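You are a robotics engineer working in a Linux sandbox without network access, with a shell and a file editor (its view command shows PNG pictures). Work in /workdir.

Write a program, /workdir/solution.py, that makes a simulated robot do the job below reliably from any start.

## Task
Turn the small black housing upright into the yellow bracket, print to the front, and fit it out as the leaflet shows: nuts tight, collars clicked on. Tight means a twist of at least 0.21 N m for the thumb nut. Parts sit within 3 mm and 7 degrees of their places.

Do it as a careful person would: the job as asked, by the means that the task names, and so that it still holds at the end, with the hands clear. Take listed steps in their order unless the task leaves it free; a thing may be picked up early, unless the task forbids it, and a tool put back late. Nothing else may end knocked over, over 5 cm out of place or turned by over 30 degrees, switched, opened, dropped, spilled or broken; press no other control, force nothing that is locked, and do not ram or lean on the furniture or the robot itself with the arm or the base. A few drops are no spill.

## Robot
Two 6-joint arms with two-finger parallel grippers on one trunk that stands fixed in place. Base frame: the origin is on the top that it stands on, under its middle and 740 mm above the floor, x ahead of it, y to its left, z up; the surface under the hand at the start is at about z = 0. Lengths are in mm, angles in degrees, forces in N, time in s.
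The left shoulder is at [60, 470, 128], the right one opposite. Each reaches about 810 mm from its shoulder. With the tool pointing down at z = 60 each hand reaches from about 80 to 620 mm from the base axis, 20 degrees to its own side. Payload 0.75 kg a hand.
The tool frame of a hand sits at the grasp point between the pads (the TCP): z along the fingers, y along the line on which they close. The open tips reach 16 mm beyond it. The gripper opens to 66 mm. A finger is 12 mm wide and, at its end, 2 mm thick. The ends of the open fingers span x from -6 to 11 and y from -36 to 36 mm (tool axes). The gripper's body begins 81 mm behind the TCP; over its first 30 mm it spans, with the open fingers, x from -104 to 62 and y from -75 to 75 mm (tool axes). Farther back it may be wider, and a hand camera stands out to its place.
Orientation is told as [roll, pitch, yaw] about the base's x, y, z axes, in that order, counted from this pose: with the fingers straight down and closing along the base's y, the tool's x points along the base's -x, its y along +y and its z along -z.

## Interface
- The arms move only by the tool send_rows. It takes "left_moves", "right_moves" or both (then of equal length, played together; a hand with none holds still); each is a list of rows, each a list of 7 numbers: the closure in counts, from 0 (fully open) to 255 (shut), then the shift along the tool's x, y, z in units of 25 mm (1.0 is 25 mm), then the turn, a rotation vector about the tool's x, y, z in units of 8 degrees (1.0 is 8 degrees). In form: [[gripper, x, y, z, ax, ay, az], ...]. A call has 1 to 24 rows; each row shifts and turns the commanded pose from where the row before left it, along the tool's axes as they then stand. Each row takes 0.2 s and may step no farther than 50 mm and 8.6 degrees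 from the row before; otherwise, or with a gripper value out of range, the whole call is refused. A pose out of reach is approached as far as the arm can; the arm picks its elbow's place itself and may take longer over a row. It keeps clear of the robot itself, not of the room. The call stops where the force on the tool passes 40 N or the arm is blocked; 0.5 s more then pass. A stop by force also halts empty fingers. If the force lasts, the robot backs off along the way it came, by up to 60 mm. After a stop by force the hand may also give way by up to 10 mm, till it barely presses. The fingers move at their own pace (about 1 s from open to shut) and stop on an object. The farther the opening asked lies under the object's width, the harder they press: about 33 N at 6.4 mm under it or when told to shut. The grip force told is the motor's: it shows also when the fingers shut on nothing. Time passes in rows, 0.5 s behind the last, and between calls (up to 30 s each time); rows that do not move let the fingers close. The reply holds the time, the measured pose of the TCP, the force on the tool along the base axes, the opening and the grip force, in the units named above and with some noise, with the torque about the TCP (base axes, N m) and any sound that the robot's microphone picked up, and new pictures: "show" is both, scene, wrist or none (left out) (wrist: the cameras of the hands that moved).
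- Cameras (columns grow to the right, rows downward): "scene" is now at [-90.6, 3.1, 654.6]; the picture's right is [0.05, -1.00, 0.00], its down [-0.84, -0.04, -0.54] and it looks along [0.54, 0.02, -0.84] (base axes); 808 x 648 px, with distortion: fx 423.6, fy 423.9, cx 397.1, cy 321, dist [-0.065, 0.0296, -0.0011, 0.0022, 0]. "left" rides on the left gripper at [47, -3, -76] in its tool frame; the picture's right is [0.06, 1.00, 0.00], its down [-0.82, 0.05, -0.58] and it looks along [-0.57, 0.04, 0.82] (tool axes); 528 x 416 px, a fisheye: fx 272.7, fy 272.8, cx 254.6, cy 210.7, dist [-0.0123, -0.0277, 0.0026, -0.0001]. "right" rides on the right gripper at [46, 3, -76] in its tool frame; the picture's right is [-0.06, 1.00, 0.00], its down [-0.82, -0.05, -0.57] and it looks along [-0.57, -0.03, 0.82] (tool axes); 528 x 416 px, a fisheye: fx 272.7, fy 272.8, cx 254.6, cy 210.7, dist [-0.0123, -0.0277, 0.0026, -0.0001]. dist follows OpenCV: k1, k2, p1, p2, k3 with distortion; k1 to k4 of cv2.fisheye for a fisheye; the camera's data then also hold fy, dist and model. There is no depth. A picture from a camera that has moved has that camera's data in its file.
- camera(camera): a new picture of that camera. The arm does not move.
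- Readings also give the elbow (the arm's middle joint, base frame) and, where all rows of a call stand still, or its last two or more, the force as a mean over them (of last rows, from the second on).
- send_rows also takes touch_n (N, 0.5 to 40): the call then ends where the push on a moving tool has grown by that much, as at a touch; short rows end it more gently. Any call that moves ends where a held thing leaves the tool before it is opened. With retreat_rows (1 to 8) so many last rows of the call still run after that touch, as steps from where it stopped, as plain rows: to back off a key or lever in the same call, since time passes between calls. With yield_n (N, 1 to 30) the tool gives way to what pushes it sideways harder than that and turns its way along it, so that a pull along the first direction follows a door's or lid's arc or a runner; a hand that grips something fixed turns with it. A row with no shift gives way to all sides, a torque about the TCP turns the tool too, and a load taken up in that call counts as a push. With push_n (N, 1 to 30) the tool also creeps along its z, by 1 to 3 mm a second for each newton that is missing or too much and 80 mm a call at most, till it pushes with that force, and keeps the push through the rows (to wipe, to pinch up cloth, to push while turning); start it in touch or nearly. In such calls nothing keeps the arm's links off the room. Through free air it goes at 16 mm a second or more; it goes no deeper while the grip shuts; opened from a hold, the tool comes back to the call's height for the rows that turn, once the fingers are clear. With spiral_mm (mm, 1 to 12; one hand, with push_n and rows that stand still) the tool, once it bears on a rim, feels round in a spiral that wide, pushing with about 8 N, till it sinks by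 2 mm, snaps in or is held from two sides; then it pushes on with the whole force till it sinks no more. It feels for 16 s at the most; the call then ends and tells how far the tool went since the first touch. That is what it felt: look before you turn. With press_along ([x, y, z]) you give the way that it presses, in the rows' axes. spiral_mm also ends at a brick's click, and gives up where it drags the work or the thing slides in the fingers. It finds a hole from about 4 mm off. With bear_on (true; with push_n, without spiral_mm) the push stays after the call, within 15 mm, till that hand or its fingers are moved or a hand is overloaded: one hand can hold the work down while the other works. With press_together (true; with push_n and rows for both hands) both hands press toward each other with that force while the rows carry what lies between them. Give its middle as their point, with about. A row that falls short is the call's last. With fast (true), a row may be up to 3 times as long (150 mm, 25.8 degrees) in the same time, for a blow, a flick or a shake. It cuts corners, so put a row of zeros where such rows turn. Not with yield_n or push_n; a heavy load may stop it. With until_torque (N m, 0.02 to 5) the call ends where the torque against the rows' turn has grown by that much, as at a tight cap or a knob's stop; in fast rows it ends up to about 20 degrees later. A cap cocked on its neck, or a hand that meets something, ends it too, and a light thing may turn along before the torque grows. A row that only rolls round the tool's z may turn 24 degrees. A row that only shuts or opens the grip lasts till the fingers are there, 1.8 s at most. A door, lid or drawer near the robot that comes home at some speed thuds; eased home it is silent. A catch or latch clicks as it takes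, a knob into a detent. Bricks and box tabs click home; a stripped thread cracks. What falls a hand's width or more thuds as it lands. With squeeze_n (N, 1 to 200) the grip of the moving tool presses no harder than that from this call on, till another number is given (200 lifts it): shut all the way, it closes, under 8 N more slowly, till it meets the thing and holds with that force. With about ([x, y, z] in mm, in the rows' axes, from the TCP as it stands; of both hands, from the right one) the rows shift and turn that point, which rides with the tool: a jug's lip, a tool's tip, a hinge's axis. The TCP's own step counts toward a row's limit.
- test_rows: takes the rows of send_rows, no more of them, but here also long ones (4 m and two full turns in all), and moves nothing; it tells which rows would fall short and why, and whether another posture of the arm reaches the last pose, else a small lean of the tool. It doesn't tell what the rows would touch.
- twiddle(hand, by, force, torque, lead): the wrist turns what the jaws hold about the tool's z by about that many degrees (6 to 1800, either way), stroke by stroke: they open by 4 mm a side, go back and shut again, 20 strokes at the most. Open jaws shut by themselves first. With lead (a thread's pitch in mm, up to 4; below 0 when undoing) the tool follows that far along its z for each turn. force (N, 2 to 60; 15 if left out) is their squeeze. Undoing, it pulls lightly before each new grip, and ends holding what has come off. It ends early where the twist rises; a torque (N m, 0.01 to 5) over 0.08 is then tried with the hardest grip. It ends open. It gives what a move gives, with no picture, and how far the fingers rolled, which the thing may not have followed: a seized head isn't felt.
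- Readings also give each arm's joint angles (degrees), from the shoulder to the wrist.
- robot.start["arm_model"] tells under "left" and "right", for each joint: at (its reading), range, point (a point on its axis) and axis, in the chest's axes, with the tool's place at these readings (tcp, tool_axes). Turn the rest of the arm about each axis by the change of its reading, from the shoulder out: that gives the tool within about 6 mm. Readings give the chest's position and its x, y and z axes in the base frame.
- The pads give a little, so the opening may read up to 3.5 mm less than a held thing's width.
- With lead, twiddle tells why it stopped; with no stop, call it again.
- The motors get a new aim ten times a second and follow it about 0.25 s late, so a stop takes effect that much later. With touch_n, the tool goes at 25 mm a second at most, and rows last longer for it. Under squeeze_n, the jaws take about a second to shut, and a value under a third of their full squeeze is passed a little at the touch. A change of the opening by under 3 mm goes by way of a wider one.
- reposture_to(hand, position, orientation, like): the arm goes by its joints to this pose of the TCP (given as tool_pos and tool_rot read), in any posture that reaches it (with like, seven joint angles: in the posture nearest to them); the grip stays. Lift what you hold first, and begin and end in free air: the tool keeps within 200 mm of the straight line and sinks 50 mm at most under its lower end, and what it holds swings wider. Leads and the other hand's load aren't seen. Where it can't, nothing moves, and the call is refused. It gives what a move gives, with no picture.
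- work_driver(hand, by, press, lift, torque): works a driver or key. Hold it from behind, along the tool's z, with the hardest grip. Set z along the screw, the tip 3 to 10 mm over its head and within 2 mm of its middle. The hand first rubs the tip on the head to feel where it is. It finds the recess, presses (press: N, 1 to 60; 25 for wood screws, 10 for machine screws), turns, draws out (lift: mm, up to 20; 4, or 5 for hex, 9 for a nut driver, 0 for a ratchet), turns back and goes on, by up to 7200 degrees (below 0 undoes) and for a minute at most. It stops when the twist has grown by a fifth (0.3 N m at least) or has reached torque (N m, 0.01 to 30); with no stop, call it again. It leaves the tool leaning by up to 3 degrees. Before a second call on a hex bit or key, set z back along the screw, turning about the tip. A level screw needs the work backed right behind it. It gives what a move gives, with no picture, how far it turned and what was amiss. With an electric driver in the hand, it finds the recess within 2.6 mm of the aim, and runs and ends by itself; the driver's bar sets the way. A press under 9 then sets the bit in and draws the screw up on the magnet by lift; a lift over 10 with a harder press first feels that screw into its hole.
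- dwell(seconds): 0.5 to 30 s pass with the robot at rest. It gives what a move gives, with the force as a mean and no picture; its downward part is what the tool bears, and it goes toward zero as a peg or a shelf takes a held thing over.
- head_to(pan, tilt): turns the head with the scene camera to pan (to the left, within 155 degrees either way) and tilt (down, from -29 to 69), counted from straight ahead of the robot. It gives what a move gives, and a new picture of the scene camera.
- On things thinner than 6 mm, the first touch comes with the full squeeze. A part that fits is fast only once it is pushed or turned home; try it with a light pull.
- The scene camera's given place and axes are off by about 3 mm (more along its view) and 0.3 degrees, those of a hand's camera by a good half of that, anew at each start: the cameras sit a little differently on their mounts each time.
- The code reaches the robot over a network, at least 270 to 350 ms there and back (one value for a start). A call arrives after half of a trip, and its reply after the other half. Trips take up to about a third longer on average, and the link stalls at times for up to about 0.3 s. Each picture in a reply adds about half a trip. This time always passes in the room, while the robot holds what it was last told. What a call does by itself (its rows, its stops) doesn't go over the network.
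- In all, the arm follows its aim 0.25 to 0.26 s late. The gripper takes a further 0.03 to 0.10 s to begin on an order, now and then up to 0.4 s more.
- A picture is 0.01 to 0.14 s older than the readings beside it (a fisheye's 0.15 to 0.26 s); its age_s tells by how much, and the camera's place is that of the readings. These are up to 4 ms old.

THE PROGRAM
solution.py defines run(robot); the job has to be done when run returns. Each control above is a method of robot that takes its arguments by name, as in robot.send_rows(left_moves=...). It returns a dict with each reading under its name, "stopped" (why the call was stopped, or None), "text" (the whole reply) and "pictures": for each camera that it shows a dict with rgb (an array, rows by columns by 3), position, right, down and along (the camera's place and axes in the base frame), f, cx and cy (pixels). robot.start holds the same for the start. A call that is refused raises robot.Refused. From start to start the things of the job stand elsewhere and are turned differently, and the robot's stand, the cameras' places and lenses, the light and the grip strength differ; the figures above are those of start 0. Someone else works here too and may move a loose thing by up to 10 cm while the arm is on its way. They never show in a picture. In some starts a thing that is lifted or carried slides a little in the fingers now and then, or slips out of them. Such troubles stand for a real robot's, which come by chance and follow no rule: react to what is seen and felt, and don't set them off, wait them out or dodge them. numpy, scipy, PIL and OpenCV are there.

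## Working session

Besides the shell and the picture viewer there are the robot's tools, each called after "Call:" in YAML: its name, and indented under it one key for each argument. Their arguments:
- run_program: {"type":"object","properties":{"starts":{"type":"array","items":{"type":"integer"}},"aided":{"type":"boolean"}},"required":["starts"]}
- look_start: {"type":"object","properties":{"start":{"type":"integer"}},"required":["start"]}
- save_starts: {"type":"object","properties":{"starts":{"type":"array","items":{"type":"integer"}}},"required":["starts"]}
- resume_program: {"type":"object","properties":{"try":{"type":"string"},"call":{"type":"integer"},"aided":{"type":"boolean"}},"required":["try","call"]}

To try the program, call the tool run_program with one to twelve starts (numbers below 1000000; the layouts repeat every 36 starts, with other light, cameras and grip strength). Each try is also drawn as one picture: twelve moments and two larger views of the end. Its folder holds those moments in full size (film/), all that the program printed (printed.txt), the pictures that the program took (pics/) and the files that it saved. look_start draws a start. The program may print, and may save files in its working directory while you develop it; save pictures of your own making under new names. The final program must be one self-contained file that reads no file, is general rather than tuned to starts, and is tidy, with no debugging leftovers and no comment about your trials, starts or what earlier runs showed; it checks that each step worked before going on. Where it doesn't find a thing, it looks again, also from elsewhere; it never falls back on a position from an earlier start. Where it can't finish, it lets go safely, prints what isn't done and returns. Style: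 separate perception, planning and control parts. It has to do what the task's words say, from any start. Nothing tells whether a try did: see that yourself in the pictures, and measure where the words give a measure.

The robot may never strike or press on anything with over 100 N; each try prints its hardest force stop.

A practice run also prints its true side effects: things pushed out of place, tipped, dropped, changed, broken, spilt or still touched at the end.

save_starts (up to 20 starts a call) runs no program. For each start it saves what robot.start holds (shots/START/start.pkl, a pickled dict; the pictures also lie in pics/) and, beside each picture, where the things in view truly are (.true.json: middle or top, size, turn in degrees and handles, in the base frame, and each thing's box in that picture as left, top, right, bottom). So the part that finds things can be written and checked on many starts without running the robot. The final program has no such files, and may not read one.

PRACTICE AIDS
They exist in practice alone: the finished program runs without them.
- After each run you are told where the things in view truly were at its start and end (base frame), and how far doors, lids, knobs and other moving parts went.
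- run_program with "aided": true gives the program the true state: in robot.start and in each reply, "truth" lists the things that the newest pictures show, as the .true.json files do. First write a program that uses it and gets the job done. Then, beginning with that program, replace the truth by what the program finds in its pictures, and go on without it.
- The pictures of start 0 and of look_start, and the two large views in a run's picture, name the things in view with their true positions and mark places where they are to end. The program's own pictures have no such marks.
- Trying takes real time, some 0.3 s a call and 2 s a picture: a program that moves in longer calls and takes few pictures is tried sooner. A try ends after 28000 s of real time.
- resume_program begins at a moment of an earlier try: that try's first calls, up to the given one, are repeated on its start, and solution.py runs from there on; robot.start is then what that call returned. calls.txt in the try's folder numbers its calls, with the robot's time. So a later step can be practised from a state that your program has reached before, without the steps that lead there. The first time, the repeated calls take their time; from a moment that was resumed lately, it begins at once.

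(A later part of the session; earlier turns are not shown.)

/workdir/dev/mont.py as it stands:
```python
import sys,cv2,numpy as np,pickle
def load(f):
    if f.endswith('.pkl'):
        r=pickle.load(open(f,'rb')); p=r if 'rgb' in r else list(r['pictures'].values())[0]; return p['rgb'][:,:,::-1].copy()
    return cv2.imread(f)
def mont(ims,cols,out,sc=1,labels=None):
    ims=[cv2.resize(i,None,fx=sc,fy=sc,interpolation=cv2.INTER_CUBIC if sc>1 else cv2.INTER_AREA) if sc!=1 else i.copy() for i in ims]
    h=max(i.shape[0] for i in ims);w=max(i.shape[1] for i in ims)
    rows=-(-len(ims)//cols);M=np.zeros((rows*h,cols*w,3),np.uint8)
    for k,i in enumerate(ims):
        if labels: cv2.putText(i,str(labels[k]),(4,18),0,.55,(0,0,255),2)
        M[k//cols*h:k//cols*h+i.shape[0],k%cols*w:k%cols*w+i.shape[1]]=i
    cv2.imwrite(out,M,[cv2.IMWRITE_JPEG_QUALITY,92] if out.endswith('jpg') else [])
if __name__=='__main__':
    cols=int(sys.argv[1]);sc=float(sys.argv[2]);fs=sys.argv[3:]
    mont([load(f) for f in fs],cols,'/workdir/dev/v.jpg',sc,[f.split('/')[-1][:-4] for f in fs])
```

```bash
cd /workdir/dev; cat src/20_vision.py src/25_locate.py src/30_calib.py
```

```text
# ======================================================================================
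# Perception
# ======================================================================================

def tone(rgb):
    """Brightness, redness and yellowness."""
    r, g, b = np.moveaxis(np.asarray(rgb, np.float32), -1, 0)
    total = (r + g + b + 30) / 3
    return np.stack([total / 300, (r - g) / total, (0.3 * r + 0.7 * g - b) / total], -1)


PAINT = np.array(list(COLOURS.values()), float)
SHINY = [SURFACE['steel'], SURFACE['steel side'], SURFACE['brass']]


class Picture:
    """A camera picture with its lens and its pose."""

    def __init__(self, data):
        self.rgb = np.asarray(data['rgb'])
        left, _, right = np.linalg.svd(np.column_stack([data['right'], data['down'], data['along']]))
        self.pose = pose(data['position'], left @ right)
        self.focal = np.array([data['f'], data.get('fy', data['f'])])
        self.middle = np.array([data['cx'], data['cy']])
        self.k = np.r_[data.get('dist', ()), np.zeros(5)]
        self.fisheye = data.get('model') == 'fisheye'
        self.smooth = cv2.GaussianBlur(self.rgb.astype(np.float32), (0, 0), 0.6)
        self.tone = tone(self.smooth)

    def project(self, points):
        local = carry(inverse(self.pose), points)
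        k = self.k
        if self.fisheye:
            off_axis = np.hypot(local[..., 0], local[..., 1]) + 1e-9
            angle = np.minimum(np.arctan2(off_axis, local[..., 2]), 1.5)
            return local[..., :2] * (angle * self._bulge(angle) / off_axis)[..., None] * self.focal + self.middle
        return self._distort(local[..., :2] / np.maximum(local[..., 2:], 1.0)) * self.focal + self.middle

    def _bulge(self, angle):
        return np.polyval([*self.k[3::-1], 1.0], angle ** 2)

    def _distort(self, flat):
        k1, k2, p1, p2, k3 = self.k[:5]
        x, y = flat[..., 0], flat[..., 1]
        r2 = x * x + y * y
        gain = 1 + r2 * (k1 + r2 * (k2 + r2 * k3))
        return np.stack([x * gain + 2 * p1 * x * y + p2 * (r2 + 2 * x * x),
                         y * gain + p1 * (r2 + 2 * y * y) + 2 * p2 * x * y], -1)

    def rays(self, pixels):
        seen = (np.asarray(pixels, float) - self.middle) / self.focal
        if self.fisheye:
            radius = np.linalg.norm(seen, axis=-1, keepdims=True) + 1e-9
            angle = radius
            for _ in range(12):
                angle = np.minimum(radius / self._bulge(angle), 1.5)
            local = np.concatenate([seen / radius * np.sin(angle), np.cos(angle)], -1)
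        else:
            flat = seen
            for _ in range(8):
                flat = flat + seen - self._distort(flat)
            local = unit(np.concatenate([flat, np.ones_like(flat[..., :1])], -1))
        return local @ self.pose[:3, :3].T

    def on_plane(self, pixels, height):
        rays, eye = self.rays(pixels), self.pose[:3, 3]
        return eye + rays * ((height - eye[2]) / rays[..., 2:])

    def shows(self, pixels, margin=4):
        height, width = self.rgb.shape[:2]
        inside = np.all((pixels > margin) & (pixels < np.array([width, height]) - 1 - margin), -1)
        if self.fisheye:
            inside &= np.linalg.norm((pixels - self.middle) / self.focal, axis=-1) < 0.92
        return inside

    @staticmethod
    def sample(image, pixels):
        grid = np.asarray(pixels, np.float32)
        return cv2.remap(image, grid[..., 0], grid[..., 1], cv2.INTER_LINEAR, borderMode=cv2.BORDER_REPLICATE)


def surfaces_met(eye, rays, bodies):
    """The surface that each ray meets first, and the index of its body (-1 for the table)."""
    depth = np.full(len(rays), np.inf)
    surface = np.full(len(rays), SURFACE['table'])
    owner = np.full(len(rays), -1)
    for number, (shape, frame) in enumerate(bodies):
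        origin, local = carry(inverse(frame), eye), rays @ frame[:3, :3]
        for solid in shape.solids:
            index, distance, met = solid.cast(origin, local)
            nearer = distance < depth[index]
            index = index[nearer]
            depth[index], surface[index], owner[index] = distance[nearer], met[nearer], number
    return surface, owner


@dataclass
class Outline:
    """Edge points that should be visible, with their picture normals and the change of tone across them."""
    points: np.ndarray
    normals: np.ndarray
    change: np.ndarray  # direction in which the tone changes across the edge
    gauge: np.ndarray   # weights of red, green and blue that measure this change, 1 when in full
    shiny: np.ndarray   # whether one side is metal, which may be the brighter or the darker
    body: np.ndarray


def visible_outline(picture, bodies, others, clear=3.0):
    """The edges of `bodies` that part two different surfaces, as far as no other body hides them."""
    points = np.vstack([carry(frame, shape.points) for shape, frame in bodies])
    tangents = np.vstack([shape.tangents @ frame[:3, :3].T for shape, frame in bodies])
    body = np.concatenate([np.full(len(shape.points), n) for n, (shape, _) in enumerate(bodies)])
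    pixels = picture.project(points)
    along = picture.project(points + 0.5 * tangents) - pixels
    normals = unit(along) @ np.array([[0.0, 1.0], [-1.0, 0.0]])
    eye, everything = picture.pose[:3, 3], list(bodies) + list(others)

    def probe(index, offsets):
        spots = pixels[index] + np.multiply.outer(offsets, normals[index])
        surface, owner = surfaces_met(eye, picture.rays(spots.reshape(-1, 2)), everything)
        return surface.reshape(len(offsets), -1), owner.reshape(len(offsets), -1)

    keep = np.flatnonzero(picture.shows(pixels) & (np.linalg.norm(along, axis=1) > 0.05))
    close, owner = probe(keep, [-0.03, 0.03])
    parts = (close[0] != close[1]) & np.any(owner == body[keep], 0)
    keep, close = keep[parts], close[:, parts]
    wide, _ = probe(keep, [-1.2, 1.2, -clear, clear])
    plain = np.all(wide[:2] == close, 0)
    plain &= np.all(wide != SURFACE['finger'], 0) | np.any(close == SURFACE['finger'], 0) & (clear == 0)
    keep, close = keep[plain], close[:, plain]
    change = tone(PAINT[close[1]]) - tone(PAINT[close[0]])
    shiny = np.isin(close, SHINY).any(0) & (np.abs(change[:, 0]) < 0.2)
    change[shiny, 0] = 0.12
    middle = PAINT[close].mean(0)
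    gauge = np.einsum('nkc,nc->nk', tone(middle[:, None] + np.eye(3)) - tone(middle)[:, None], unit(change))
    gauge /= np.linalg.norm(change, axis=1, keepdims=True) + 0.1
    return Outline(points[keep], normals[keep], unit(change), gauge, shiny, body[keep])


def edge_strength(picture, outline, spots, span, pick=slice(None)):
    """How much the picture changes at `spots` (point, trial, 2) in the way that each edge should; 1 is in full."""
    def across(image, distance):
        step = distance * outline.normals[pick, None, :]
        return picture.sample(image, spots + step) - picture.sample(image, spots - step)

    shiny = outline.shiny[pick]
    amount = np.einsum('ntc,nc->nt', across(picture.smooth, span), outline.gauge[pick])
    seen = across(picture.tone, max(span, 1.6))
    darker = np.minimum(across(picture.tone[..., 0], span), 0) * shiny[:, None]
    amount -= 1800 * darker * outline.gauge[pick].mean(1, keepdims=True).clip(0)
    seen[shiny, :, 0] = np.abs(seen[shiny, :, 0])
    agreement = np.einsum('ntc,nc->nt', unit(seen), outline.change[pick])
    return np.maximum(amount, 0) * np.clip(2.5 * agreement - 0.75, 0, 1)


def best_shift(picture, outline, reach):
    """The shift of the whole outline, in pixels, that lays it best on the picture's edges."""
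    pick = np.linspace(0, len(outline.points) - 1, min(len(outline.points), 160)).astype(int)
    steps = np.arange(-reach, reach + 0.1, 2.0 if reach > 12 else 1.0)
    shifts = np.stack(np.meshgrid(steps, steps), -1).reshape(-1, 2)
    strength = edge_strength(picture, outline, picture.project(outline.points[pick])[:, None, :] + shifts, 2.5, pick)
    score = (strength / (strength + 0.3)).mean(0)
    return shifts[np.argmax(score * (1 - 0.15 * (shifts ** 2).sum(1) / reach ** 2))]


def nearest_edges(picture, pixels, outline, reach):
    """For each outline point, the offset of its edge along the normal and that edge's weight."""
    offsets = np.arange(-reach - 0.5, reach + 0.6, 0.5)
    spots = pixels[:, None, :] + offsets[:, None] * outline.normals[:, None, :]
    strength = edge_strength(picture, outline, spots, 0.9)
    before, here, after = strength[:, :-2], strength[:, 1:-1], strength[:, 2:]
    quality = ((here >= before) & (here > after)) * here ** 2 / (here ** 2 + 0.1 ** 2)
    best = np.argmax(quality * np.abs(here) ** 0.4 * np.exp(-0.4 * (offsets[1:-1] / reach) ** 2), 1)
    row = np.arange(len(best))
    before, here, after = before[row, best], here[row, best], after[row, best]
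    fine = 0.25 * (after - before) / np.maximum(2 * here - before - after, 1e-6)
    return offsets[1:-1][best] + np.clip(fine, -0.25, 0.25), quality[row, best]


@dataclass
class Fit:
    motion: np.ndarray       # takes the bodies from where they were thought to be to where they are seen
    score: float             # share of the expected edges that the picture shows
    count: int               # number of expected edge points
    information: np.ndarray  # what the edges tell of the shift and turn about the pivot
    evidence: np.ndarray     # the information times the shift and turn that the edges alone would give
    step: np.ndarray         # the motion as a shift and a turn about the pivot


def fit_edges(picture, bodies, others, pivot, spread, search=0, reaches=(6, 4, 2.5, 2), clear=3.0, depth_doubt=0.0):
    """Moves the bodies, as one, onto their edges in the picture.

    `spread` is the prior uncertainty (deviations or a covariance) of the shift and turn about `pivot`,
    `search` how many pixels off the bodies may be at first, and `depth_doubt` how well at best their
    apparent size tells their distance.
    """
    pivot = np.asarray(pivot, float)
    sight = np.r_[depth_doubt * unit(pivot - picture.pose[:3, 3]), 0, 0, 0]
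    spread = np.asarray(spread, float)
    prior = np.linalg.inv(spread if spread.ndim == 2 else np.diag(spread ** 2))
    step, information, score, count = np.zeros(6), np.zeros((6, 6)), 0.0, 0

    def pixels_and_slopes(points):
        here = picture.project(carry(nudge(step, pivot), points))
        return here, np.stack([(picture.project(carry(nudge(step + 0.01 * axis, pivot), points)) - here) / 0.01
                               for axis in np.eye(6)], -1)

    for reach in ([None] if search else []) + list(reaches):
        motion = nudge(step, pivot)
        outline = visible_outline(picture, [(shape, motion @ frame) for shape, frame in bodies], others, clear)
        count = len(outline.points)
        if count < 10:
            return Fit(motion, 0.0, count, np.zeros((6, 6)), np.zeros(6), step)
        points = carry(inverse(motion), outline.points)
        pixels, slopes = pixels_and_slopes(points)
        if reach is None:
            slopes = slopes.reshape(-1, 6)
            wanted = np.tile(best_shift(picture, outline, search), count)
            step = step + np.linalg.solve(slopes.T @ slopes / count + prior, slopes.T @ wanted / count)
            continue
        offsets, quality = nearest_edges(picture, pixels, outline, reach)
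        slopes = np.einsum('nc,ncp->np', outline.normals, slopes)
        change = np.zeros(6)
        for width in np.geomspace(reach, max(0.6, reach / 5), 6):
            weights = quality / (1 + ((offsets - slopes @ change) / width) ** 2) ** 2
            weights *= min(1.0, 100 / count) / max(0.5, width) ** 2
            information = slopes.T @ (weights[:, None] * slopes)
            change = np.linalg.solve(information + prior, slopes.T @ (weights * offsets) - prior @ step)
        step = step + change
        score = float(np.mean(np.minimum(1, 2 * quality) * (np.abs(offsets - slopes @ change) < 1.2)))
    soften = np.linalg.inv(np.eye(6) + information @ np.outer(sight, sight))
    information, evidence = soften @ information, soften @ (information + prior) @ step
    step = np.linalg.solve(information + prior, evidence)
    return Fit(nudge(step, pivot), score, count, information, evidence, step)


def fit_resting(picture, thing, others):
    """Fits a thing that rests on the table; its height is left a little free, for the camera's is not sure."""
    turning = 0.01 if thing.kind.round and thing.pose[2, 2] > 0.9 else 3.0
    return fit_edges(picture, [thing.body], others, thing.pose[:3, 3], [6, 6, 1.5, 0.3, 0.3, turning], search=18,
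                     depth_doubt=1.5 * thing.kind.depth_doubt)


def fit_held(picture, kind, in_hand, others):
    """Fits a thing between the fingers, where it may have slid along them or turned about their line."""
    axes = np.kron(np.eye(2), picture.tool[:3, :3])
    for spread in ([1.0, 0.3, 1.0, 0.5, 1.5, 0.5], [3, 0.4, 4, 0.7, 6, 0.7]):
        fit = fit_edges(picture, [(kind.shape, picture.tool @ in_hand)], others, carry(picture.tool, TIP),
                        axes @ np.diag(np.square(spread)) @ axes.T, search=4 * spread[2], depth_doubt=kind.depth_doubt)
        if fit.score > 0.5 and np.linalg.norm(axes.T @ fit.step / spread) < 2.5:
            break
    return fit


def fit_housing(picture, housing, others):
    return fit_edges(picture, [housing.body], others, housing.pose[:3, 3], [0.5, 0.5, 0.3, 0.2, 0.3, 0.4], reaches=(4, 2.5, 2))


class PoseError:
    """Kalman filter for how far a tool truly lies from its reading.

    The error is linear in offsets, scale errors and sag of the joints, an offset of the whole arm and one of
    the tool; the rest is a local term that fades with the distance from the last observation.
    """
    SPREAD = np.r_[0.8, 0.8, 1.0, 2.0, 2.0, 2.0,  [0.5] * 6,  0.2, 0.4, 0.3, 0.6,  3.0, 3.0, 2.0,  1.0, 1.0, 1.0, 0.5, 0.5, 0.5,
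                   0.7, 0.7, 0.7, 0.15, 0.15, 0.15]
    USUAL_JOINTS = np.array([60.0, 20.0, 70.0, 0.0, 80.0, 0.0])

    def __init__(self, linkage):
        self.linkage = linkage
        self.state = np.zeros(len(self.SPREAD))
        self.covariance = np.diag(self.SPREAD ** 2)
        self.last_seen = pose()

    def _fading(self, reading):
        step = difference(reading, self.last_seen)
        return np.exp(-np.linalg.norm(step[:3]) / 150 - np.linalg.norm(step[3:]) / 90)

    def _terms(self, reading):
        posture, tcp = self.linkage.posture(reading), reading[:3, 3]
        joints = np.vstack([np.radians(np.cross(posture.axes, tcp - posture.points)).T, posture.axes.T])
        _, shoulder, elbow, wrist = posture.points[:4]
        weights = (((shoulder + elbow) / 2, 8, 1), ((elbow + wrist) / 2, 8, 2), (wrist + 0.35 * (tcp - wrist), 9, 4))
        torques = [sum(np.cross(place - posture.points[j], -weight * UP) @ posture.axes[j] / 1000
                       for place, weight, last in weights if j <= last) for j in range(1, 5)]
        usual = self.USUAL_JOINTS * [-np.sign(shoulder[1]), 1, 1, 1, 1, 1]
        return np.hstack([joints, joints * np.radians(posture.joints - usual), joints[:, 1:5] * torques, np.eye(6)[:, :3],
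                          np.kron(np.eye(2), reading[:3, :3]), np.eye(6)])

    def _carried_to(self, reading):
        keep = np.r_[np.ones(len(self.state) - 6), np.full(6, self._fading(reading))]
        return keep * self.state, self.covariance * np.outer(keep, keep) + np.diag((1 - keep ** 2) * self.SPREAD ** 2)

    def true(self, reading):
        return displaced(reading, self._terms(reading) @ self._carried_to(reading)[0])

    def reading(self, true):
        reading = true
        for _ in range(2):
            reading = displaced(reading, difference(true, self.true(reading)))
        return reading

    def doubt(self, reading):
        """Covariance of the true pose."""
        terms = self._terms(reading)
        return terms @ self._carried_to(reading)[1] @ terms.T

    def learn(self, reading, information, evidence, noise):
        """Takes in that the true pose lies off the estimate by x, where information @ x = evidence."""
        terms = self._terms(reading)
        state, covariance = self._carried_to(reading)
        soften = np.linalg.inv(np.eye(6) + information @ np.diag(np.square(noise)))
        self.covariance = np.linalg.inv(np.linalg.inv(covariance) + terms.T @ soften @ information @ terms)
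        self.state = state + self.covariance @ terms.T @ soften @ evidence
        self.last_seen = reading
```

```bash
cd /workdir/dev; cat src/40_plan.py src/45_choose.py src/47_bench.py; cat off.py sh.py ja.py b.sh
```

```text
# ======================================================================================
# Planning: reach, clearance and routes
# ======================================================================================

DOWN = np.diag([-1.0, 1.0, -1.0])


def tool_rotation(yaw, pitch=0.0, roll=0.0):
    """A negative pitch leans the wrist toward the camera's side."""
    return Rotation.from_euler('xyz', [roll, pitch, yaw], degrees=True).as_matrix() @ DOWN


def tool_angles(tool):
    """Yaw, pitch and roll of a tool pose."""
    return Rotation.from_matrix(tool[:3, :3] @ DOWN).as_euler('xyz', degrees=True)[::-1]


@dataclass
class Posture:
    joints: np.ndarray
    points: np.ndarray  # a point on each joint's axis
    axes: np.ndarray
    slack: float        # distance from the nearest limit of reach, in mm or degrees
    tool: np.ndarray

    def bent(self, angles):
        """The tool's pose after each joint has turned on by its angle."""
        tool = self.tool
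        for point, axis, angle in zip(self.points[::-1], self.axes[::-1], angles[::-1]):
            tool = nudge(np.r_[0, 0, 0, angle * axis], point) @ tool
        return tool


class Linkage:
    """Kinematics of one arm: a turntable, a shoulder, an elbow and a three-axis wrist."""

    def __init__(self, model, chest):
        points = np.array(model['point']) + chest
        self.shoulder = points[1]
        self.upper = np.linalg.norm(points[3] - points[1])
        self.fore = np.linalg.norm(points[5] - points[3])
        self.hand = np.linalg.norm(np.array(model['tcp']) + chest - points[5])
        self.crank = angle_between(points[3] - points[1], UP) - model['at'][1]
        self.limits = np.array(model['range'], float)[[0, 1, 3, 4, 5, 6]]
        self.limits[4, 0] = 8.0

    def posture(self, tool):
        wrist = tool[:3, 3] - self.hand * tool[:3, 2]
        span = wrist - self.shoulder
        length = np.linalg.norm(span)
        spare = self.upper + self.fore - 4 - length
        length = np.clip(length, 50, self.upper + self.fore - 0.1)
        at_shoulder = np.degrees(np.arccos((self.upper ** 2 + length ** 2 - self.fore ** 2) / (2 * self.upper * length)))
        at_elbow = np.degrees(np.arccos((self.upper ** 2 + self.fore ** 2 - length ** 2) / (2 * self.upper * self.fore)))
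        lean = angle_between(span, UP) - at_shoulder
        table = turn([0, 0, heading(span)])
        elbow = self.shoulder + table @ turn([0, lean, 0]) @ UP * self.upper
        forearm = table @ turn([0, lean + 90 - at_elbow, 0])
        z, y = forearm.T @ tool[:3, 2], forearm.T @ tool[:3, 1]
        roll, bend = np.degrees(np.arctan2(z[1], -z[2])), np.degrees(np.arccos(np.clip(z[0], -1, 1)))
        y = turn([0, -bend, 0]) @ turn([-roll, 0, 0]) @ y
        joints = np.array([heading(span), lean - self.crank, 180 - at_elbow + self.crank, roll, bend, heading(y[1:])])
        slack = min(spare, np.hypot(*span[:2]) / 2 - 45, *(joints - self.limits[:, 0]), *(self.limits[:, 1] - joints))
        axes = [UP, table[:, 1], table[:, 1], forearm[:, 0], forearm @ turn([roll, 0, 0])[:, 1], tool[:3, 2]]
        return Posture(joints, np.array([self.shoulder, self.shoulder, elbow, wrist, wrist, wrist]), np.array(axes), slack, tool)


def gripper_spheres(opening):
    """Rows of x, y, z and radius in the tool frame that cover the gripper."""
    spheres = [(47, 0, -76, 14), (0, 0, -135, 38), (0, 0, -168, 38), (0, 0, -200, 38)]
    spheres += [(x, y, z, 12) for x in (-92, -66) for y in (-11, 11) for z in (-93, -115)]
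    spheres += [(x * (1 - abs(y) / 150), y, -93, 12) for x in (-22, 22) for y in (-63, -42, -21, 0, 21, 42, 63)]
    for z, x0, x1, y0, y1 in ((15, -2, 8, 1, 2), (0, -8, 11, 2, 9), (-15, -14, 14, 3, 16), (-30, -19, 17, 4, 23),
                              (-45, -25, 20, 6, 30), (-65, -25, 25, 7, 36)):
        spheres += [(x, s * (opening / 2 + y), z, 0) for s in (-1, 1) for x in (x0, (x0 + x1) / 2, x1) for y in (y0, y1)]
    spheres = np.array(spheres, float)
    spheres[:, 3] += np.clip((FINGER_TIP - spheres[:, 2]) / 25, 0.1, 4)  # the farther from the tips, the less is known
    return spheres


class Surroundings:
    """What one arm has to keep clear of, with the gripper as it is and with what it holds."""

    def __init__(self, linkage, bodies, opening, load=None):
        self.linkage = linkage
        self.solids = [(solid, inverse(frame), carry(frame, solid.centre)) for shape, frame in bodies for solid in shape.solids
                       if np.ptp(solid.corners, axis=0).min() > 1]
        self.spheres = gripper_spheres(opening)
        if load is not None:
            shape, frame = load
            points = carry(frame, shape.points[::max(1, len(shape.points) // 120)])
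            self.spheres = np.vstack([self.spheres, np.c_[points, np.zeros(len(points))]])

    def clearance(self, tool, posture=None, enough=40.0, table=True):
        """Distance of the arm from everything, up to `enough`."""
        _, shoulder, elbow, wrist = (posture or self.linkage.posture(tool)).points[:4]
        share = np.linspace(0, 1, 9)[:, None]
        points = np.vstack([carry(tool, self.spheres[:, :3]), wrist + share * (elbow - wrist), elbow + share[:6] * (shoulder - elbow)])
        radii = np.r_[self.spheres[:, 3], np.full(15, 36.0)]
        heights = points[:, 2] - radii
        least = min(enough, heights.min() if table else heights[radii > 2].min())
        for solid, frame, centre in self.solids:
            near = np.linalg.norm(points - centre, axis=1) - radii < solid.radius + least
            if near.any():
                least = min(least, (solid.distance(carry(frame, points[near])) - radii[near]).min())
        return least

    def passable(self, path, margins):
        """Whether the arm can follow the poses, and keep the margin that goes with each."""
        postures = []
        for tool in path:
            postures.append(self.linkage.posture(tool))
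            if postures[-1].slack < -1 or len(postures) > 1 and np.abs(postures[-1].joints - postures[-2].joints).max() > 45:
                return False
        order = np.argsort(np.abs(np.arange(len(path)) - len(path) / 2))
        return all(self.clearance(path[i], postures[i], margins[i] + 1) >= margins[i] for i in order)


def leg(start, goal, way=0, step=35.0):
    """Poses along a straight line, without the first; `way` adds a full turn of yaw."""
    begin = tool_angles(start)
    change = wrapped(tool_angles(goal) - begin) + [360 * way, 0, 0]
    shift = goal[:3, 3] - start[:3, 3]
    count = int(max(1, np.ceil(np.linalg.norm(shift) / step), np.ceil(np.linalg.norm(change) / 7)))
    return [pose(start[:3, 3] + t * shift, tool_rotation(*(begin + t * change))) for t in np.arange(1, count + 1) / count]


def plan_route(surroundings, start, goal):
    """The shortest clear route that rises, crosses (by way of a third point if need be) and sinks."""
    ends = [surroundings.clearance(start), surroundings.clearance(goal)]
    here, there = start[:3, 3], goal[:3, 3]
    inward = unit(surroundings.linkage.shoulder * [1, 1, 0] - (here + there) / 2 * [1, 1, 0])
    aside = np.cross(UP, unit((there - here) * [1, 1, 0]))
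    long_way = -int(np.sign(wrapped(tool_angles(goal)[0] - tool_angles(start)[0])))
    options = [(rise + sink + 1.5 * np.linalg.norm(bow) + 200 * abs(way) + 0.2 * abs(here[2] + rise - there[2] - sink), rise, sink, bow, way)
               for rise in (0, 20, 45, 80, 120, 170, 230) for sink in (0, 20, 45, 80, 120, 170, 230)
               for bow in (np.zeros(3), 80 * inward, 90 * aside, -90 * aside, 180 * aside, -180 * aside)
               for way in (0, long_way)]
    options.sort(key=lambda option: option[0])
    for margin in (20.0, 8.0):
        for _, rise, sink, bow, way in options:
            top, over = shifted(start, rise * UP), shifted(goal, sink * UP)
            if min(surroundings.linkage.posture(top).slack, surroundings.linkage.posture(over).slack) < -1:
                continue
            across = leg(top, over, way, 35.0 if not bow.any() else 20.0)
            share = np.arange(1, len(across) + 1) / len(across)
            across = [shifted(tool, bow * np.sin(np.pi * t)) for tool, t in zip(across, share)]
            up, down = leg(start, top) if rise else [], leg(over, goal, step=25.0) if sink else []
            margins = [min(margin, ends[0] - 1)] * len(up)
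            margins += [min(margin, *(clear - 1 + 0.25 * np.linalg.norm(tool[:3, 3] - end) for clear, end in zip(ends, (here, there))))
                        for tool in across]
            margins += [min(margin, ends[1] - 1)] * len(down)
            if surroundings.passable([start] + up + across + down, [-np.inf] + margins):
                return up + across + down
    return None


def pointing(target, yaw, pitch, point=TIP):
    """The tool pose that brings a point of the tool frame to a target."""
    rotation = tool_rotation(yaw, pitch)
    return pose(np.asarray(target) - rotation @ point, rotation)


# Pitches of a grasp, each with the effort that it costs.
ANY_PITCH = {0: 0, -12: 0.5, 12: 1, -22: 2.5, 22: 3, -32: 5, 32: 6, -42: 10}
TURNING_PITCH = {-48: 0, 48: 2, -40: 2, 40: 4, -55: 4, 55: 4}


@dataclass
class Transfer:
    side: str
    grasp: np.ndarray  # the tool's pose in the thing's frame
    goal: np.ndarray   # the thing's pose at the end
    effort: float


class Chooser:
    """Picks the arm and the grasp that take a thing from one pose to another."""

    def __init__(self, linkages, bodies, kind):
        self.kind = kind
        self.around = {(side, extra): Surroundings(linkage, bodies, min(FULL_OPENING, kind.width + extra))
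                       for side, linkage in linkages.items() for extra in (8, 18)}
        self.known = {}

    def effort(self, side, tool, extra, lift):
        """How awkward it is to come down to a tool pose; infinite where it cannot be done."""
        key = (side, extra, lift, *np.round(tool[:3].ravel(), 1))
            self.known[key] = self._effort(self.around[side, extra], tool, lift)

    @staticmethod
    def _effort(around, tool, lift):
        tools = [tool, shifted(tool, lift * UP)]
        postures = [around.linkage.posture(each) for each in tools]
        slack = min(posture.slack for posture in postures)
        if slack < 4 or tool[2, 2] > -0.55:
            return np.inf
        clear = min(around.clearance(each, posture, 14, table=False) for each, posture in zip(tools, postures))
        if clear < 0:
            return np.inf
        *_, roll, bend, twist = np.abs(postures[0].joints)
        return 30 / (clear + 1) + 0.4 * max(0, 25 - slack) + 0.03 * roll + 0.02 * twist + 0.4 * max(0, 35 - bend)

    def best(self, start, goal, pitches, lift):
        """The easiest transfer; `pitches` gives each allowed pitch of the grasp its own effort."""
        upright = start[2, 2] > 0.9
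        yaws = range(0, 360, 15) if self.kind.round and upright else (0, 180)
        spins = range(0, 360, 15) if self.kind.round else (0,)
        best = None
        for side, (pitch, base), yaw in itertools.product(('left', 'right'), pitches.items(), yaws):
            if best and base >= best.effort:
                continue
            grasp = pointing(self.kind.grip, yaw, pitch, self.kind.pad)
            effort = base + self.effort(side, start @ grasp, 18, 45)
            if effort < (best.effort if best else np.inf):
                for end in (goal @ pose(rotation=turn(spin * UP)) for spin in spins):
                    total = effort + self.effort(side, end @ grasp, 8, lift)
                    if total < (best.effort if best else np.inf):
                        best = Transfer(side, grasp, end, total)
        return best

    def spots(self, start, goal, sides):
        """Free places on the table, the handiest first."""
        grid = np.array([(x, y, 12.0) for x in range(30, 500, 20) for y in range(-400, 401, 20)])
        around = self.around[sides[0], 8]
        room = np.min([solid.distance(carry(frame, grid)) for solid, frame, _ in around.solids], 0) - self.kind.radius
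        headroom = np.min([solid.distance(carry(frame, grid + 108 * UP)) for solid, frame, _ in around.solids], 0)
        cost = 0.3 * np.maximum(0, 50 - room) + 0.15 * np.maximum(0, 120 - headroom)
        cost += 0.01 * sum(np.linalg.norm(grid - end[:3, 3], axis=1) for end in (start, goal))
        for side, easy in zip(sides, (540, 480)):
            reach = np.linalg.norm(grid[:, :2] - self.around[side, 8].linkage.shoulder[:2], axis=1)
            cost += 0.1 * np.maximum(0, reach - easy) + 0.1 * np.maximum(0, 270 - reach)
        cost[room < 18] = np.inf
        while np.isfinite(cost.min()):
            best = grid[np.argmin(cost)]
            cost[np.linalg.norm(grid - best, axis=1) < 45] = np.inf
            yield pose(best * [1, 1, 0])

    def easiest_side(self, frame, pitches, lift):
        """The arm that best gets at a thing in this pose, or None."""
        yaws = range(0, 360, 15) if self.kind.round and frame[2, 2] > 0.9 else (0, 180)
        effort, side = min((base + self.effort(side, frame @ pointing(self.kind.grip, yaw, pitch, self.kind.pad), 18 if lift == 45 else 8, lift), side)
                           for side in ('left', 'right') for pitch, base in pitches.items() for yaw in yaws)
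        return side if np.isfinite(effort) else None

    def plan(self, start, goal, pitches, lift):
        """The transfers that lead to the goal: one, or two with a stop on the table. Empty if there are none."""
        upright = start[2, 2] > 0.9
        direct = self.best(start, goal, pitches, lift) if upright else None
        if direct and direct.effort < 28:
            return [direct]
        plans = [[direct]] if direct else []
        first_pitches = ANY_PITCH if upright else TURNING_PITCH
        sides = self.easiest_side(start, first_pitches, 45), self.easiest_side(goal, pitches, lift)
        for spot in itertools.islice(self.spots(start, goal, sides), 12) if all(sides) else ():
            for stop in [spot @ pose(rotation=turn(yaw * UP)) for yaw in ((0,) if self.kind.round else range(0, 360, 30))]:
                second = self.best(stop, goal, pitches, lift)
                first = second and self.best(start, stop, first_pitches, 30)
                if first:
                    plans.append([first, second])
            if len(plans) > 2:
                break
        return min(plans, key=lambda plan: sum(transfer.effort + 8 for transfer in plan), default=[])


@dataclass(eq=False)
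class Step:
    """One part to be fitted."""
    name: str
    kind: Kind
    place: np.ndarray     # the pose in which the hand leaves it, in the frame of the bracket or the housing
    entry: float          # how far above that it first meets what it goes into or onto
    on_housing: bool = False
    point: tuple = (0, 0, 0)  # the point of the part that has to be lined up best
    pitches: dict = field(default_factory=lambda: ANY_PITCH)
    aside: tuple = (0, 0, 0)  # how far the part keeps to the side, in its own frame, until it is nearly down


def assembly_steps():
    """The leaflet's steps in their order."""
    sides = (('right', -1), ('left', 1))
    towers = (('short', SHORT_MOUTH), ('tall', TALL_MOUTH))
    steps = [Step('housing', HOUSING, pose(POCKET_FLOOR * UP), WALL_TOP - POCKET_FLOOR, pitches={-10: 0, 0: 1, -20: 2, 10: 3, -30: 5})]
    steps += [Step(f'{name} toe clamp', CLAMP, pose([0, s * (STUD_Y - CLAMP_HOLE), PEDESTAL_TOP], turn(90 * s * UP)),
                   STUD_TOP - PEDESTAL_TOP, point=(CLAMP_HOLE, 0, 0), aside=(6, 0, 0)) for name, s in sides]
    steps += [Step(f'{name} thumb nut', NUT, pose([0, s * STUD_Y, STUD_TOP - 9.5]), 9.5, pitches={0: 0}) for name, s in sides]
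    steps += [Step('spring', SPRING, pose(TALL_MOUTH - 24 * UP), 24, True), Step('slider', SLIDER, pose(TALL_MOUTH - 6 * UP), 6, True)]
    steps += [Step(f'{name} spout', SPOUT, pose(mouth - 14 * UP), 14, True) for name, mouth in towers]
    steps += [Step(f'{name} collar', COLLAR, pose(mouth - 12 * UP), 48, True) for name, mouth in towers]
    return steps


class Bench:
    """What is known of the things on the table."""

    def __init__(self, robot):
        self.robot = robot
        self.bracket = None
        self.leaflet = None
        self.loose = []
        self.fitted = {}

    @property
    def housing(self):
        return self.fitted.get('housing')

    def landmarks(self):
        return [(BRACKET, self.bracket)]

    def clutter(self, *without):
        return [thing.body for thing in [*self.loose, *self.fitted.values()] if thing not in without]

    def bodies(self, *without):
        fixtures = [(self.robot, pose()), (BRACKET, self.bracket), (LEAFLET, self.leaflet)]
        return [body for body in fixtures if body[1] is not None] + self.clutter(*without)

    def goal(self, step):
        return (self.housing.pose if step.on_housing else self.bracket) @ step.place

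    def plan(self, step, linkages):
        """The loose part that is easiest to bring to a step's place, and the transfers for it."""
        options = [(thing, Chooser(linkages, self.bodies(thing), thing.kind).plan(thing.pose, self.goal(step), step.pitches, step.entry + 20))
                   for thing in self.loose if thing.kind is step.kind]
        return min((option for option in options if option[1]), default=(None, []),
                   key=lambda option: sum(transfer.effort + 8 for transfer in option[1]))


def parking_pose(linkage):
    """Out of the scene camera's and the other arm's way."""
    return pose(linkage.shoulder + [240, 0, 130], DOWN)


def calibration_views(surroundings, bracket):
    """Tool poses from which the hand's camera sees the bracket in different ways."""
    shoulder = surroundings.linkage.shoulder
    side, ahead = np.sign(shoulder[1]), heading(bracket[:3, 3] - shoulder)
    for yaw, pitch, back, along in ((0, -20, 170, 30), (55, -15, 120, 60), (-40, -35, 110, 0), (0, 0, 100, 80),
                                    (-60, 0, 110, 90), (30, -30, 150, 30), (-20, -25, 130, 70), (20, -10, 140, 90)):
        view = pointing(carry(bracket, [0, along * side, 50]), ahead + yaw * side, pitch, TIP + [0, 0, back])
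        if surroundings.linkage.posture(view).slack > 5 and surroundings.clearance(view) > 30:
            yield view


# offline: load solution.py's namespace, with a kinematic fake robot
import os,sys; os.makedirs('/tmp/off',exist_ok=True); os.chdir('/tmp/off'); open('log.txt','w')
exec(compile(open('/workdir/solution.py').read(),'/workdir/solution.py','exec'))
class Fake:
    Refused=ValueError
    def __init__(s,start,readings=None):
        s.start=start; s.r={k:v for k,v in (readings or start).items() if k!='pictures'}
        s.P={h:pose(s.r[h+'_tool_pos'],tool_rotation(*s.r[h+'_tool_rot'][::-1])) for h in('left','right')}
        s.M={h:inverse(pose(start[h+'_tool_pos'],tool_rotation(*start[h+'_tool_rot'][::-1])))@Picture(start['pictures'][h]).pose for h in s.P}
    def reply(s):
        for h,P in s.P.items(): s.r[h+'_tool_pos']=list(P[:3,3]); s.r[h+'_tool_rot']=list(tool_angles(P)[::-1])
        return dict(s.r,text='',stopped=None,pictures={})
    def send_rows(s,**k):
        for h in s.P:
            for r in k.get(h+'_moves',[]):
                assert 0<=r[0]<=255 and np.linalg.norm(r[1:4])<=2 and (np.linalg.norm(r[4:])<=8.6/8 or not any(r[1:6]) and abs(r[6])<=3),r
                s.P[h]=s.P[h]@pose(np.array(r[1:4])*25,turn(np.array(r[4:])*8)); s.r[h+'_width']=max(s.w[h],66*(1-r[0]/255))
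        return s.reply()
    def twiddle(s,**k): return s.reply()
    def dwell(s,**k): return s.reply()
    def camera(s,camera):
        p=dict(s.start['pictures'][camera])
        if camera!='scene':
            C=s.P[camera]@s.M[camera]; p.update(position=C[:3,3],right=C[:3,0],down=C[:3,1],along=C[:3,2],rgb=p['rgb']*0+128)
        return dict(text='',stopped=None,pictures={camera:p},truth=s.truth)
_follow=Arm.follow
def follow(self,path,free=True,**o):
    aims=[]
    for tool in path: self.wanted=self.error.reading(tool); aims.append(self.wanted)
    r=self.play(aims,**o)
    if free: self.anchor()
    return r
Arm.follow=follow
_fit=fit_edges
def fit_edges(p,bodies,*a,**k):
    if not p.fisheye: return _fit(p,bodies,*a,**k)
    return Fit(pose(),1.,100,np.eye(6)*10,np.zeros(6),np.zeros(6))
_sf=Arm.set_fingers
_pick=Job.pick
def pick(self,arm,thing,*a,**k):
    Fake.w[arm.side]=thing.kind.width; return _pick(self,arm,thing,*a,**k)
Job.pick=pick
Fake.w=dict(left=22,right=22)
def dry(st,cp=None):
    import json; Fake.truth=json.load(open(f'/workdir/shots/{st}/pics/000_scene.true.json'))['things']
    start=pickle.load(open(f'/workdir/shots/{st}/start.pkl','rb'))
    run(Fake(start,restore(cp,None).link.readings if cp else None))
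# show kept pictures with model overlay: sh.py run pat... 
exec(open('/workdir/dev/pre.py').read())
KN={k.name:k for k in (HOUSING,CLAMP,NUT,SPRING,SLIDER,SPOUT,COLLAR)}
def overlay(p,sc=2,box=None,gamma=.7,plain=False):
    g=[]; fing=[(finger_shape(p.w),p.tool)] if getattr(p,'w',None) is not None else []
    B=[(BRACKET,p.B)] if getattr(p,'B',None) is not None else []
    H=[(HOUSING.shape,p.H)] if getattr(p,'H',None) is not None else []
    T=[(KN[p.kind].shape,p.thing)] if getattr(p,'thing',None) is not None else []
    if not plain:
        if B: g.append((B,H+T+fing))
        if H: g.append((H,B+T+fing))
        if T: g.append((T,B+H+fing))
    return draw(p,g,sc,box,gamma)
if __name__=='__main__':
    import argparse; A=argparse.ArgumentParser(); A.add_argument('run'); A.add_argument('pats',nargs='*'); A.add_argument('-s',type=float,default=2); A.add_argument('-c',type=int,default=2); A.add_argument('-b',type=int,nargs=4); A.add_argument('-p',action='store_true'); A.add_argument('-g',type=float,default=.7)
    a=A.parse_args(); ps=[p for pat in a.pats for p in KS(a.run,pat)]
    mont([overlay(p,a.s,a.b,a.g,a.p) for p in ps],a.c,'/workdir/dev/v.jpg',1,[p.name for p in ps])
exec(open('/workdir/dev/pre.py').read())
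def table(run,lo,hi,st=0):
    D=pickle.load(open(glob.glob(f'/workdir/runs/{run}*/calls.pkl')[0],'rb'))['aims']
    s=pickle.load(open(f'/workdir/shots/{st}/start.pkl','rb'))
    L={h:Linkage(s['arm_model'][h],np.array(s['chest position'])) for h in('left','right')}; prev=None
    for a in D:
        if lo<=a['n']<=hi:
            P=L[a['side']].posture(a['reading']); qa=L[a['side']].posture(a['aim']).joints
            J=np.vstack([np.cross(P.axes,a['reading'][:3,3]-P.points).T/1000,P.axes.T]); tau=J.T@np.r_[a['F'],a['T']]
            f=lambda v,w=5,d=2:' '.join(f'{x:{w}.{d}f}' for x in v)
            print(a['n'],'dq',f(P.joints-prev) if prev is not None else f(P.joints,5,0),'| e',f(qa-P.joints),'| tau',f(tau[:5],4,1),'| Fz %.1f z %.1f'%(a['F'][2],a['reading'][2,3]))
            prev=P.joints
if __name__=='__main__':
    for k in range(2,len(sys.argv),2): table(sys.argv[1],int(sys.argv[k]),int(sys.argv[k+1])); print()
#!/bin/bash
cd /workdir/dev; cat src/*.py exp/h.py "$@" > /workdir/solution.py; python3 -m py_compile /workdir/solution.py
```

```bash
cd /workdir/dev; cat pre.py tools.py; ls; ls ../runs ../runs/015_start0 | head -120; cat exp/x8.py
```

```text
import glob as _g
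for _f in sorted(_g.glob('/workdir/dev/src/*.py')): exec(compile(open(_f).read(),_f,'exec'))
exec(open('/workdir/dev/tools.py').read())
import glob,pickle,sys,json,time
sys.path.insert(0,'/workdir/dev')
from mont import mont
np.set_printoptions(suppress=True,precision=2,linewidth=170)
TOOL_DOWN=np.diag([-1.,1.,-1.])
def toolpose(l,h): return pose(l[h+'_tool_pos'],Rotation.from_euler('xyz',l[h+'_tool_rot'],degrees=True).as_matrix()@TOOL_DOWN)
def LP(run,i):
    r=pickle.load(open(glob.glob(f'/workdir/runs/{run}*/p{i:03d}*.pkl')[0],'rb')); h=list(r['pictures'])[0]
    p=Picture(r['pictures'][h]); p.hand=h; p.last=r['last']; p.truth=r.get('truth')
    if h!='scene': p.tool=toolpose(p.last,h); p.width=p.last[h+'_width']
    return p
def draw(pic,groups,sc=2,box=None,gamma=1):
    im=cv2.resize((255*(pic.rgb[:,:,::-1]/255.)**gamma).astype('uint8'),None,fx=sc,fy=sc,interpolation=cv2.INTER_CUBIC)
    for bodies,others,*kw in groups:
        o=visible_outline(pic,bodies,others,*kw)
        if len(o.points)==0: continue
        px=pic.project(o.points); off,q=nearest_edges(pic,px,o,2)
        for (u,v),a,b in zip(px,off,q):
            cv2.circle(im,(int(((u+.5)*sc-.5)*16),int(((v+.5)*sc-.5)*16)),14,(255,255,0) if abs(a)<1.2 and b>.25 else (255,0,255),-1,cv2.LINE_AA,4)
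    if box: im=im[int(box[1]*sc):int(box[3]*sc),int(box[0]*sc):int(box[2]*sc)]
    return im
from scipy.spatial import cKDTree
def calibrate(make,P,keys,views,rounds=(4,3,2,2),psig=3.0,clear=3.0,verbose=True):
    """views: dicts pic, frame, others, pivot, spread ; make(P,view)->Shape"""
    P={k:v+(.0137*np.sin(7.3*j+1) if k in keys else 0) for j,(k,v) in enumerate(P.items())}; P0=dict(P); nk=len(keys)
    for v in views: v.setdefault('step',np.zeros(6))
    for reach in rounds:
        cache={}; data=[]
        for v in views:
            key=v.get('key')
            if key not in cache:
                S=make(P,v); cache[key]=(S,[(make({**P,k:P[k]+1e-5},v).points-S.points)/1e-5 for k in keys],cKDTree(S.points))
            S,D,tree=cache[key]; pic=v['pic']; F=nudge(v['step'],v['pivot'])@v['frame']
            o=visible_outline(pic,[(S,F)],v['others'],clear)
            if len(o.points)<5: data.append(None); continue
            idx=tree.query(carry(inverse(F),o.points))[1]; px=pic.project(o.points); off,q=nearest_edges(pic,px,o,reach)
            Jp=np.stack([((pic.project(carry(F,S.points[idx]+.01*d[idx]))-px)/.01*o.normals).sum(1) for d in D],1)
            Jv=np.stack([((pic.project(carry(nudge(v['step']+.01*a,v['pivot'])@v['frame'],S.points[idx]))-px)/.01*o.normals).sum(1) for a in np.eye(6)],1)
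            data.append((Jp,Jv,off,q))
        n=nk+6*len(views); x=np.zeros(n)
        for width in np.geomspace(reach,.6,5):
            H=np.zeros((n,n)); g=np.zeros(n); H[:nk,:nk]=np.eye(nk)/psig**2; g[:nk]=[(P0[k]-P[k])/psig**2 for k in keys]
            for j,(v,d) in enumerate(zip(views,data)):
                s=nk+6*j+np.arange(6); pr=np.asarray(v['spread'],float)**-2.; H[s,s]+=pr; g[s]-=pr*v['step']
                if d is None: continue
                Jp,Jv,off,q=d; I=np.r_[np.arange(nk),s]; J=np.c_[Jp,Jv]; r=off-J@x[I]; w=q/(1+(r/width)**2)**2*min(1,100/len(r))/width**2
                H[np.ix_(I,I)]+=J.T@(w[:,None]*J); g[I]+=J.T@(w*off); v['score']=np.mean((np.abs(r)<1.2)*np.minimum(1,2*q)); v['rms']=np.median(np.abs(r))
            x=np.linalg.solve(H,g)
        for k,d in zip(keys,x): P[k]+=d
        for j,v in enumerate(views): v['step']=v['step']+x[nk+6*j:][:6]
    sd=np.sqrt(np.diag(np.linalg.inv(H)))
    if verbose: print({k:round(float(P[k]),2) for k in P}); print('sd',dict(zip(keys,[round(float(s),2) for s in sd])))
    return P
def SP(i,c='scene'):
    s=pickle.load(open(f'/workdir/shots/{i}/start.pkl','rb')); p=Picture(s['pictures'][c]); p.hand=c; p.last=s
    p.truth=json.load(open(f'/workdir/shots/{i}/pics/000_{c}.true.json'))['things']
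    if c!='scene': p.tool=toolpose(s,c); p.width=s[c+'_width']
    return p
BR=[(300,50),(200,0),(300,-50),(250,0),(150,0),(300,50),(150,50),(250,0),(300,50),(250,0),(300,50),(300,-50),(150,50),(300,50),(150,50),(250,50),(250,0),(250,100),(250,50),(150,0),(250,0),(250,-50),(300,50),(300,50),(250,0),(300,50),(150,0),(250,100),(250,0),(200,0),(300,50),(250,100),(200,50),(200,0),(250,0),(200,-50)]
def KP(f):
    d=pickle.load(open(f,'rb')); p=Picture.__new__(Picture); p.__dict__.update(d)
    p.smooth=cv2.GaussianBlur(p.rgb.astype(np.float32),(0,0),0.6); p.tone=tone(p.smooth); p.name=f.split('/')[-1][:-4]
    return p
def KS(run,pat='*'): return [KP(f) for f in sorted(glob.glob(f'/workdir/runs/{run}*/k*{pat}*.pkl'))]
b.sh
ba0.py
base0.py
cal.pkl
cam0.py
exp
fing.py
ja.py
l0.py
m0.jpg
m1.jpg
m2.jpg
models.py
mont.py
off.py
pre.py
sh.py
src
t1.py
t10.py
t11.py
t12.py
t13.py
t14.py
t15.py
t2.py
t3.py
t4.py
t5.py
t6.py
t7.py
t8.py
t9.py
tools.py
v.jpg
v2.jpg
../runs:
002_start1
004_start0
005_start24
006_start28
006_start3
006_start34
007_start0
008_start0
008_start11
008_start13
008_start2
008_start5
008_start8
009_start0
010_start0
011_start0
012_start0
013_start0
014_start0
015_start0

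../runs/015_start0:
calls.pkl
calls.txt
cp_right_toe_clamp.pkl
cp_right_toe_clamp_down.pkl
cp_right_toe_clamp_over.pkl
cp_short_spout_down.pkl
cp_short_spout_over.pkl
cp_slider.pkl
cp_slider_down.pkl
cp_slider_over.pkl
cp_spring.pkl
cp_spring_down.pkl
cp_spring_over.pkl
film
film.png
k0076_measure.pkl
k0085_load.pkl
k0089_load.pkl
k0106_load.pkl
k0111_after.pkl
k0113_scene.pkl
k0116_measure.pkl
k0125_load.pkl
k0129_load.pkl
k0142_load.pkl
k0147_after.pkl
k0149_scene.pkl
k0152_measure.pkl
k0161_load.pkl
k0165_load.pkl
k0180_load.pkl
k0185_after.pkl
k0187_scene.pkl
k0190_measure.pkl
k0199_load.pkl
k0203_load.pkl
k0216_load.pkl
log.txt
pics
printed.txt
solution.py
def experiment(robot):
    job = restore('/workdir/runs/013_start0/cp_right_thumb_nut_over.pkl', robot); steps = assembly_steps()
    step = steps[3]; arm = job.arms['right']; thing = arm.held; goal = job.bench.goal(step)
    stud = goal[:3, 3] * [1, 1, 0]
    tool = shifted(arm.tool, -13.7 * UP)
    st(arm, 'over', stud)
    arm.press(tool, -6); st(arm, 'touch', stud)
    arm.play([], rest=3, push_n=5, spiral_mm=4); st(arm, 'spiral', stud)
    arm.play([], rest=2); st(arm, 'after', stud)
    keep(arm.look(), 'nuton'); truth_survey(job)
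    if carry(arm.tool, [0, 0, 16])[2] > 90: return
    arm.anchor()
    arm.held = None; done(job, step, thing, goal)
    checkpoint('nut_on', job)
    arm.roll(42, -90 - arm.read('joint angles')[-1]); st(arm, 'back', stud)
    for k in range(16):
        r = arm.roll(0, 168, until_torque=0.15, squeeze_n=12); st(arm, f'turned {k}', stud)
        if r['stopped'] or 'torque' in r['text'].split('head pan')[-1] or arm.opening < 20: break
        arm.roll(42, -168)
        if k in (0, 5): truth_survey(job)
    checkpoint('snug', job)
    job.link.call('dwell', seconds=0.5); st(arm, 'dwell', stud)
    truth_survey(job); keep(arm.look(), 'snug')
```

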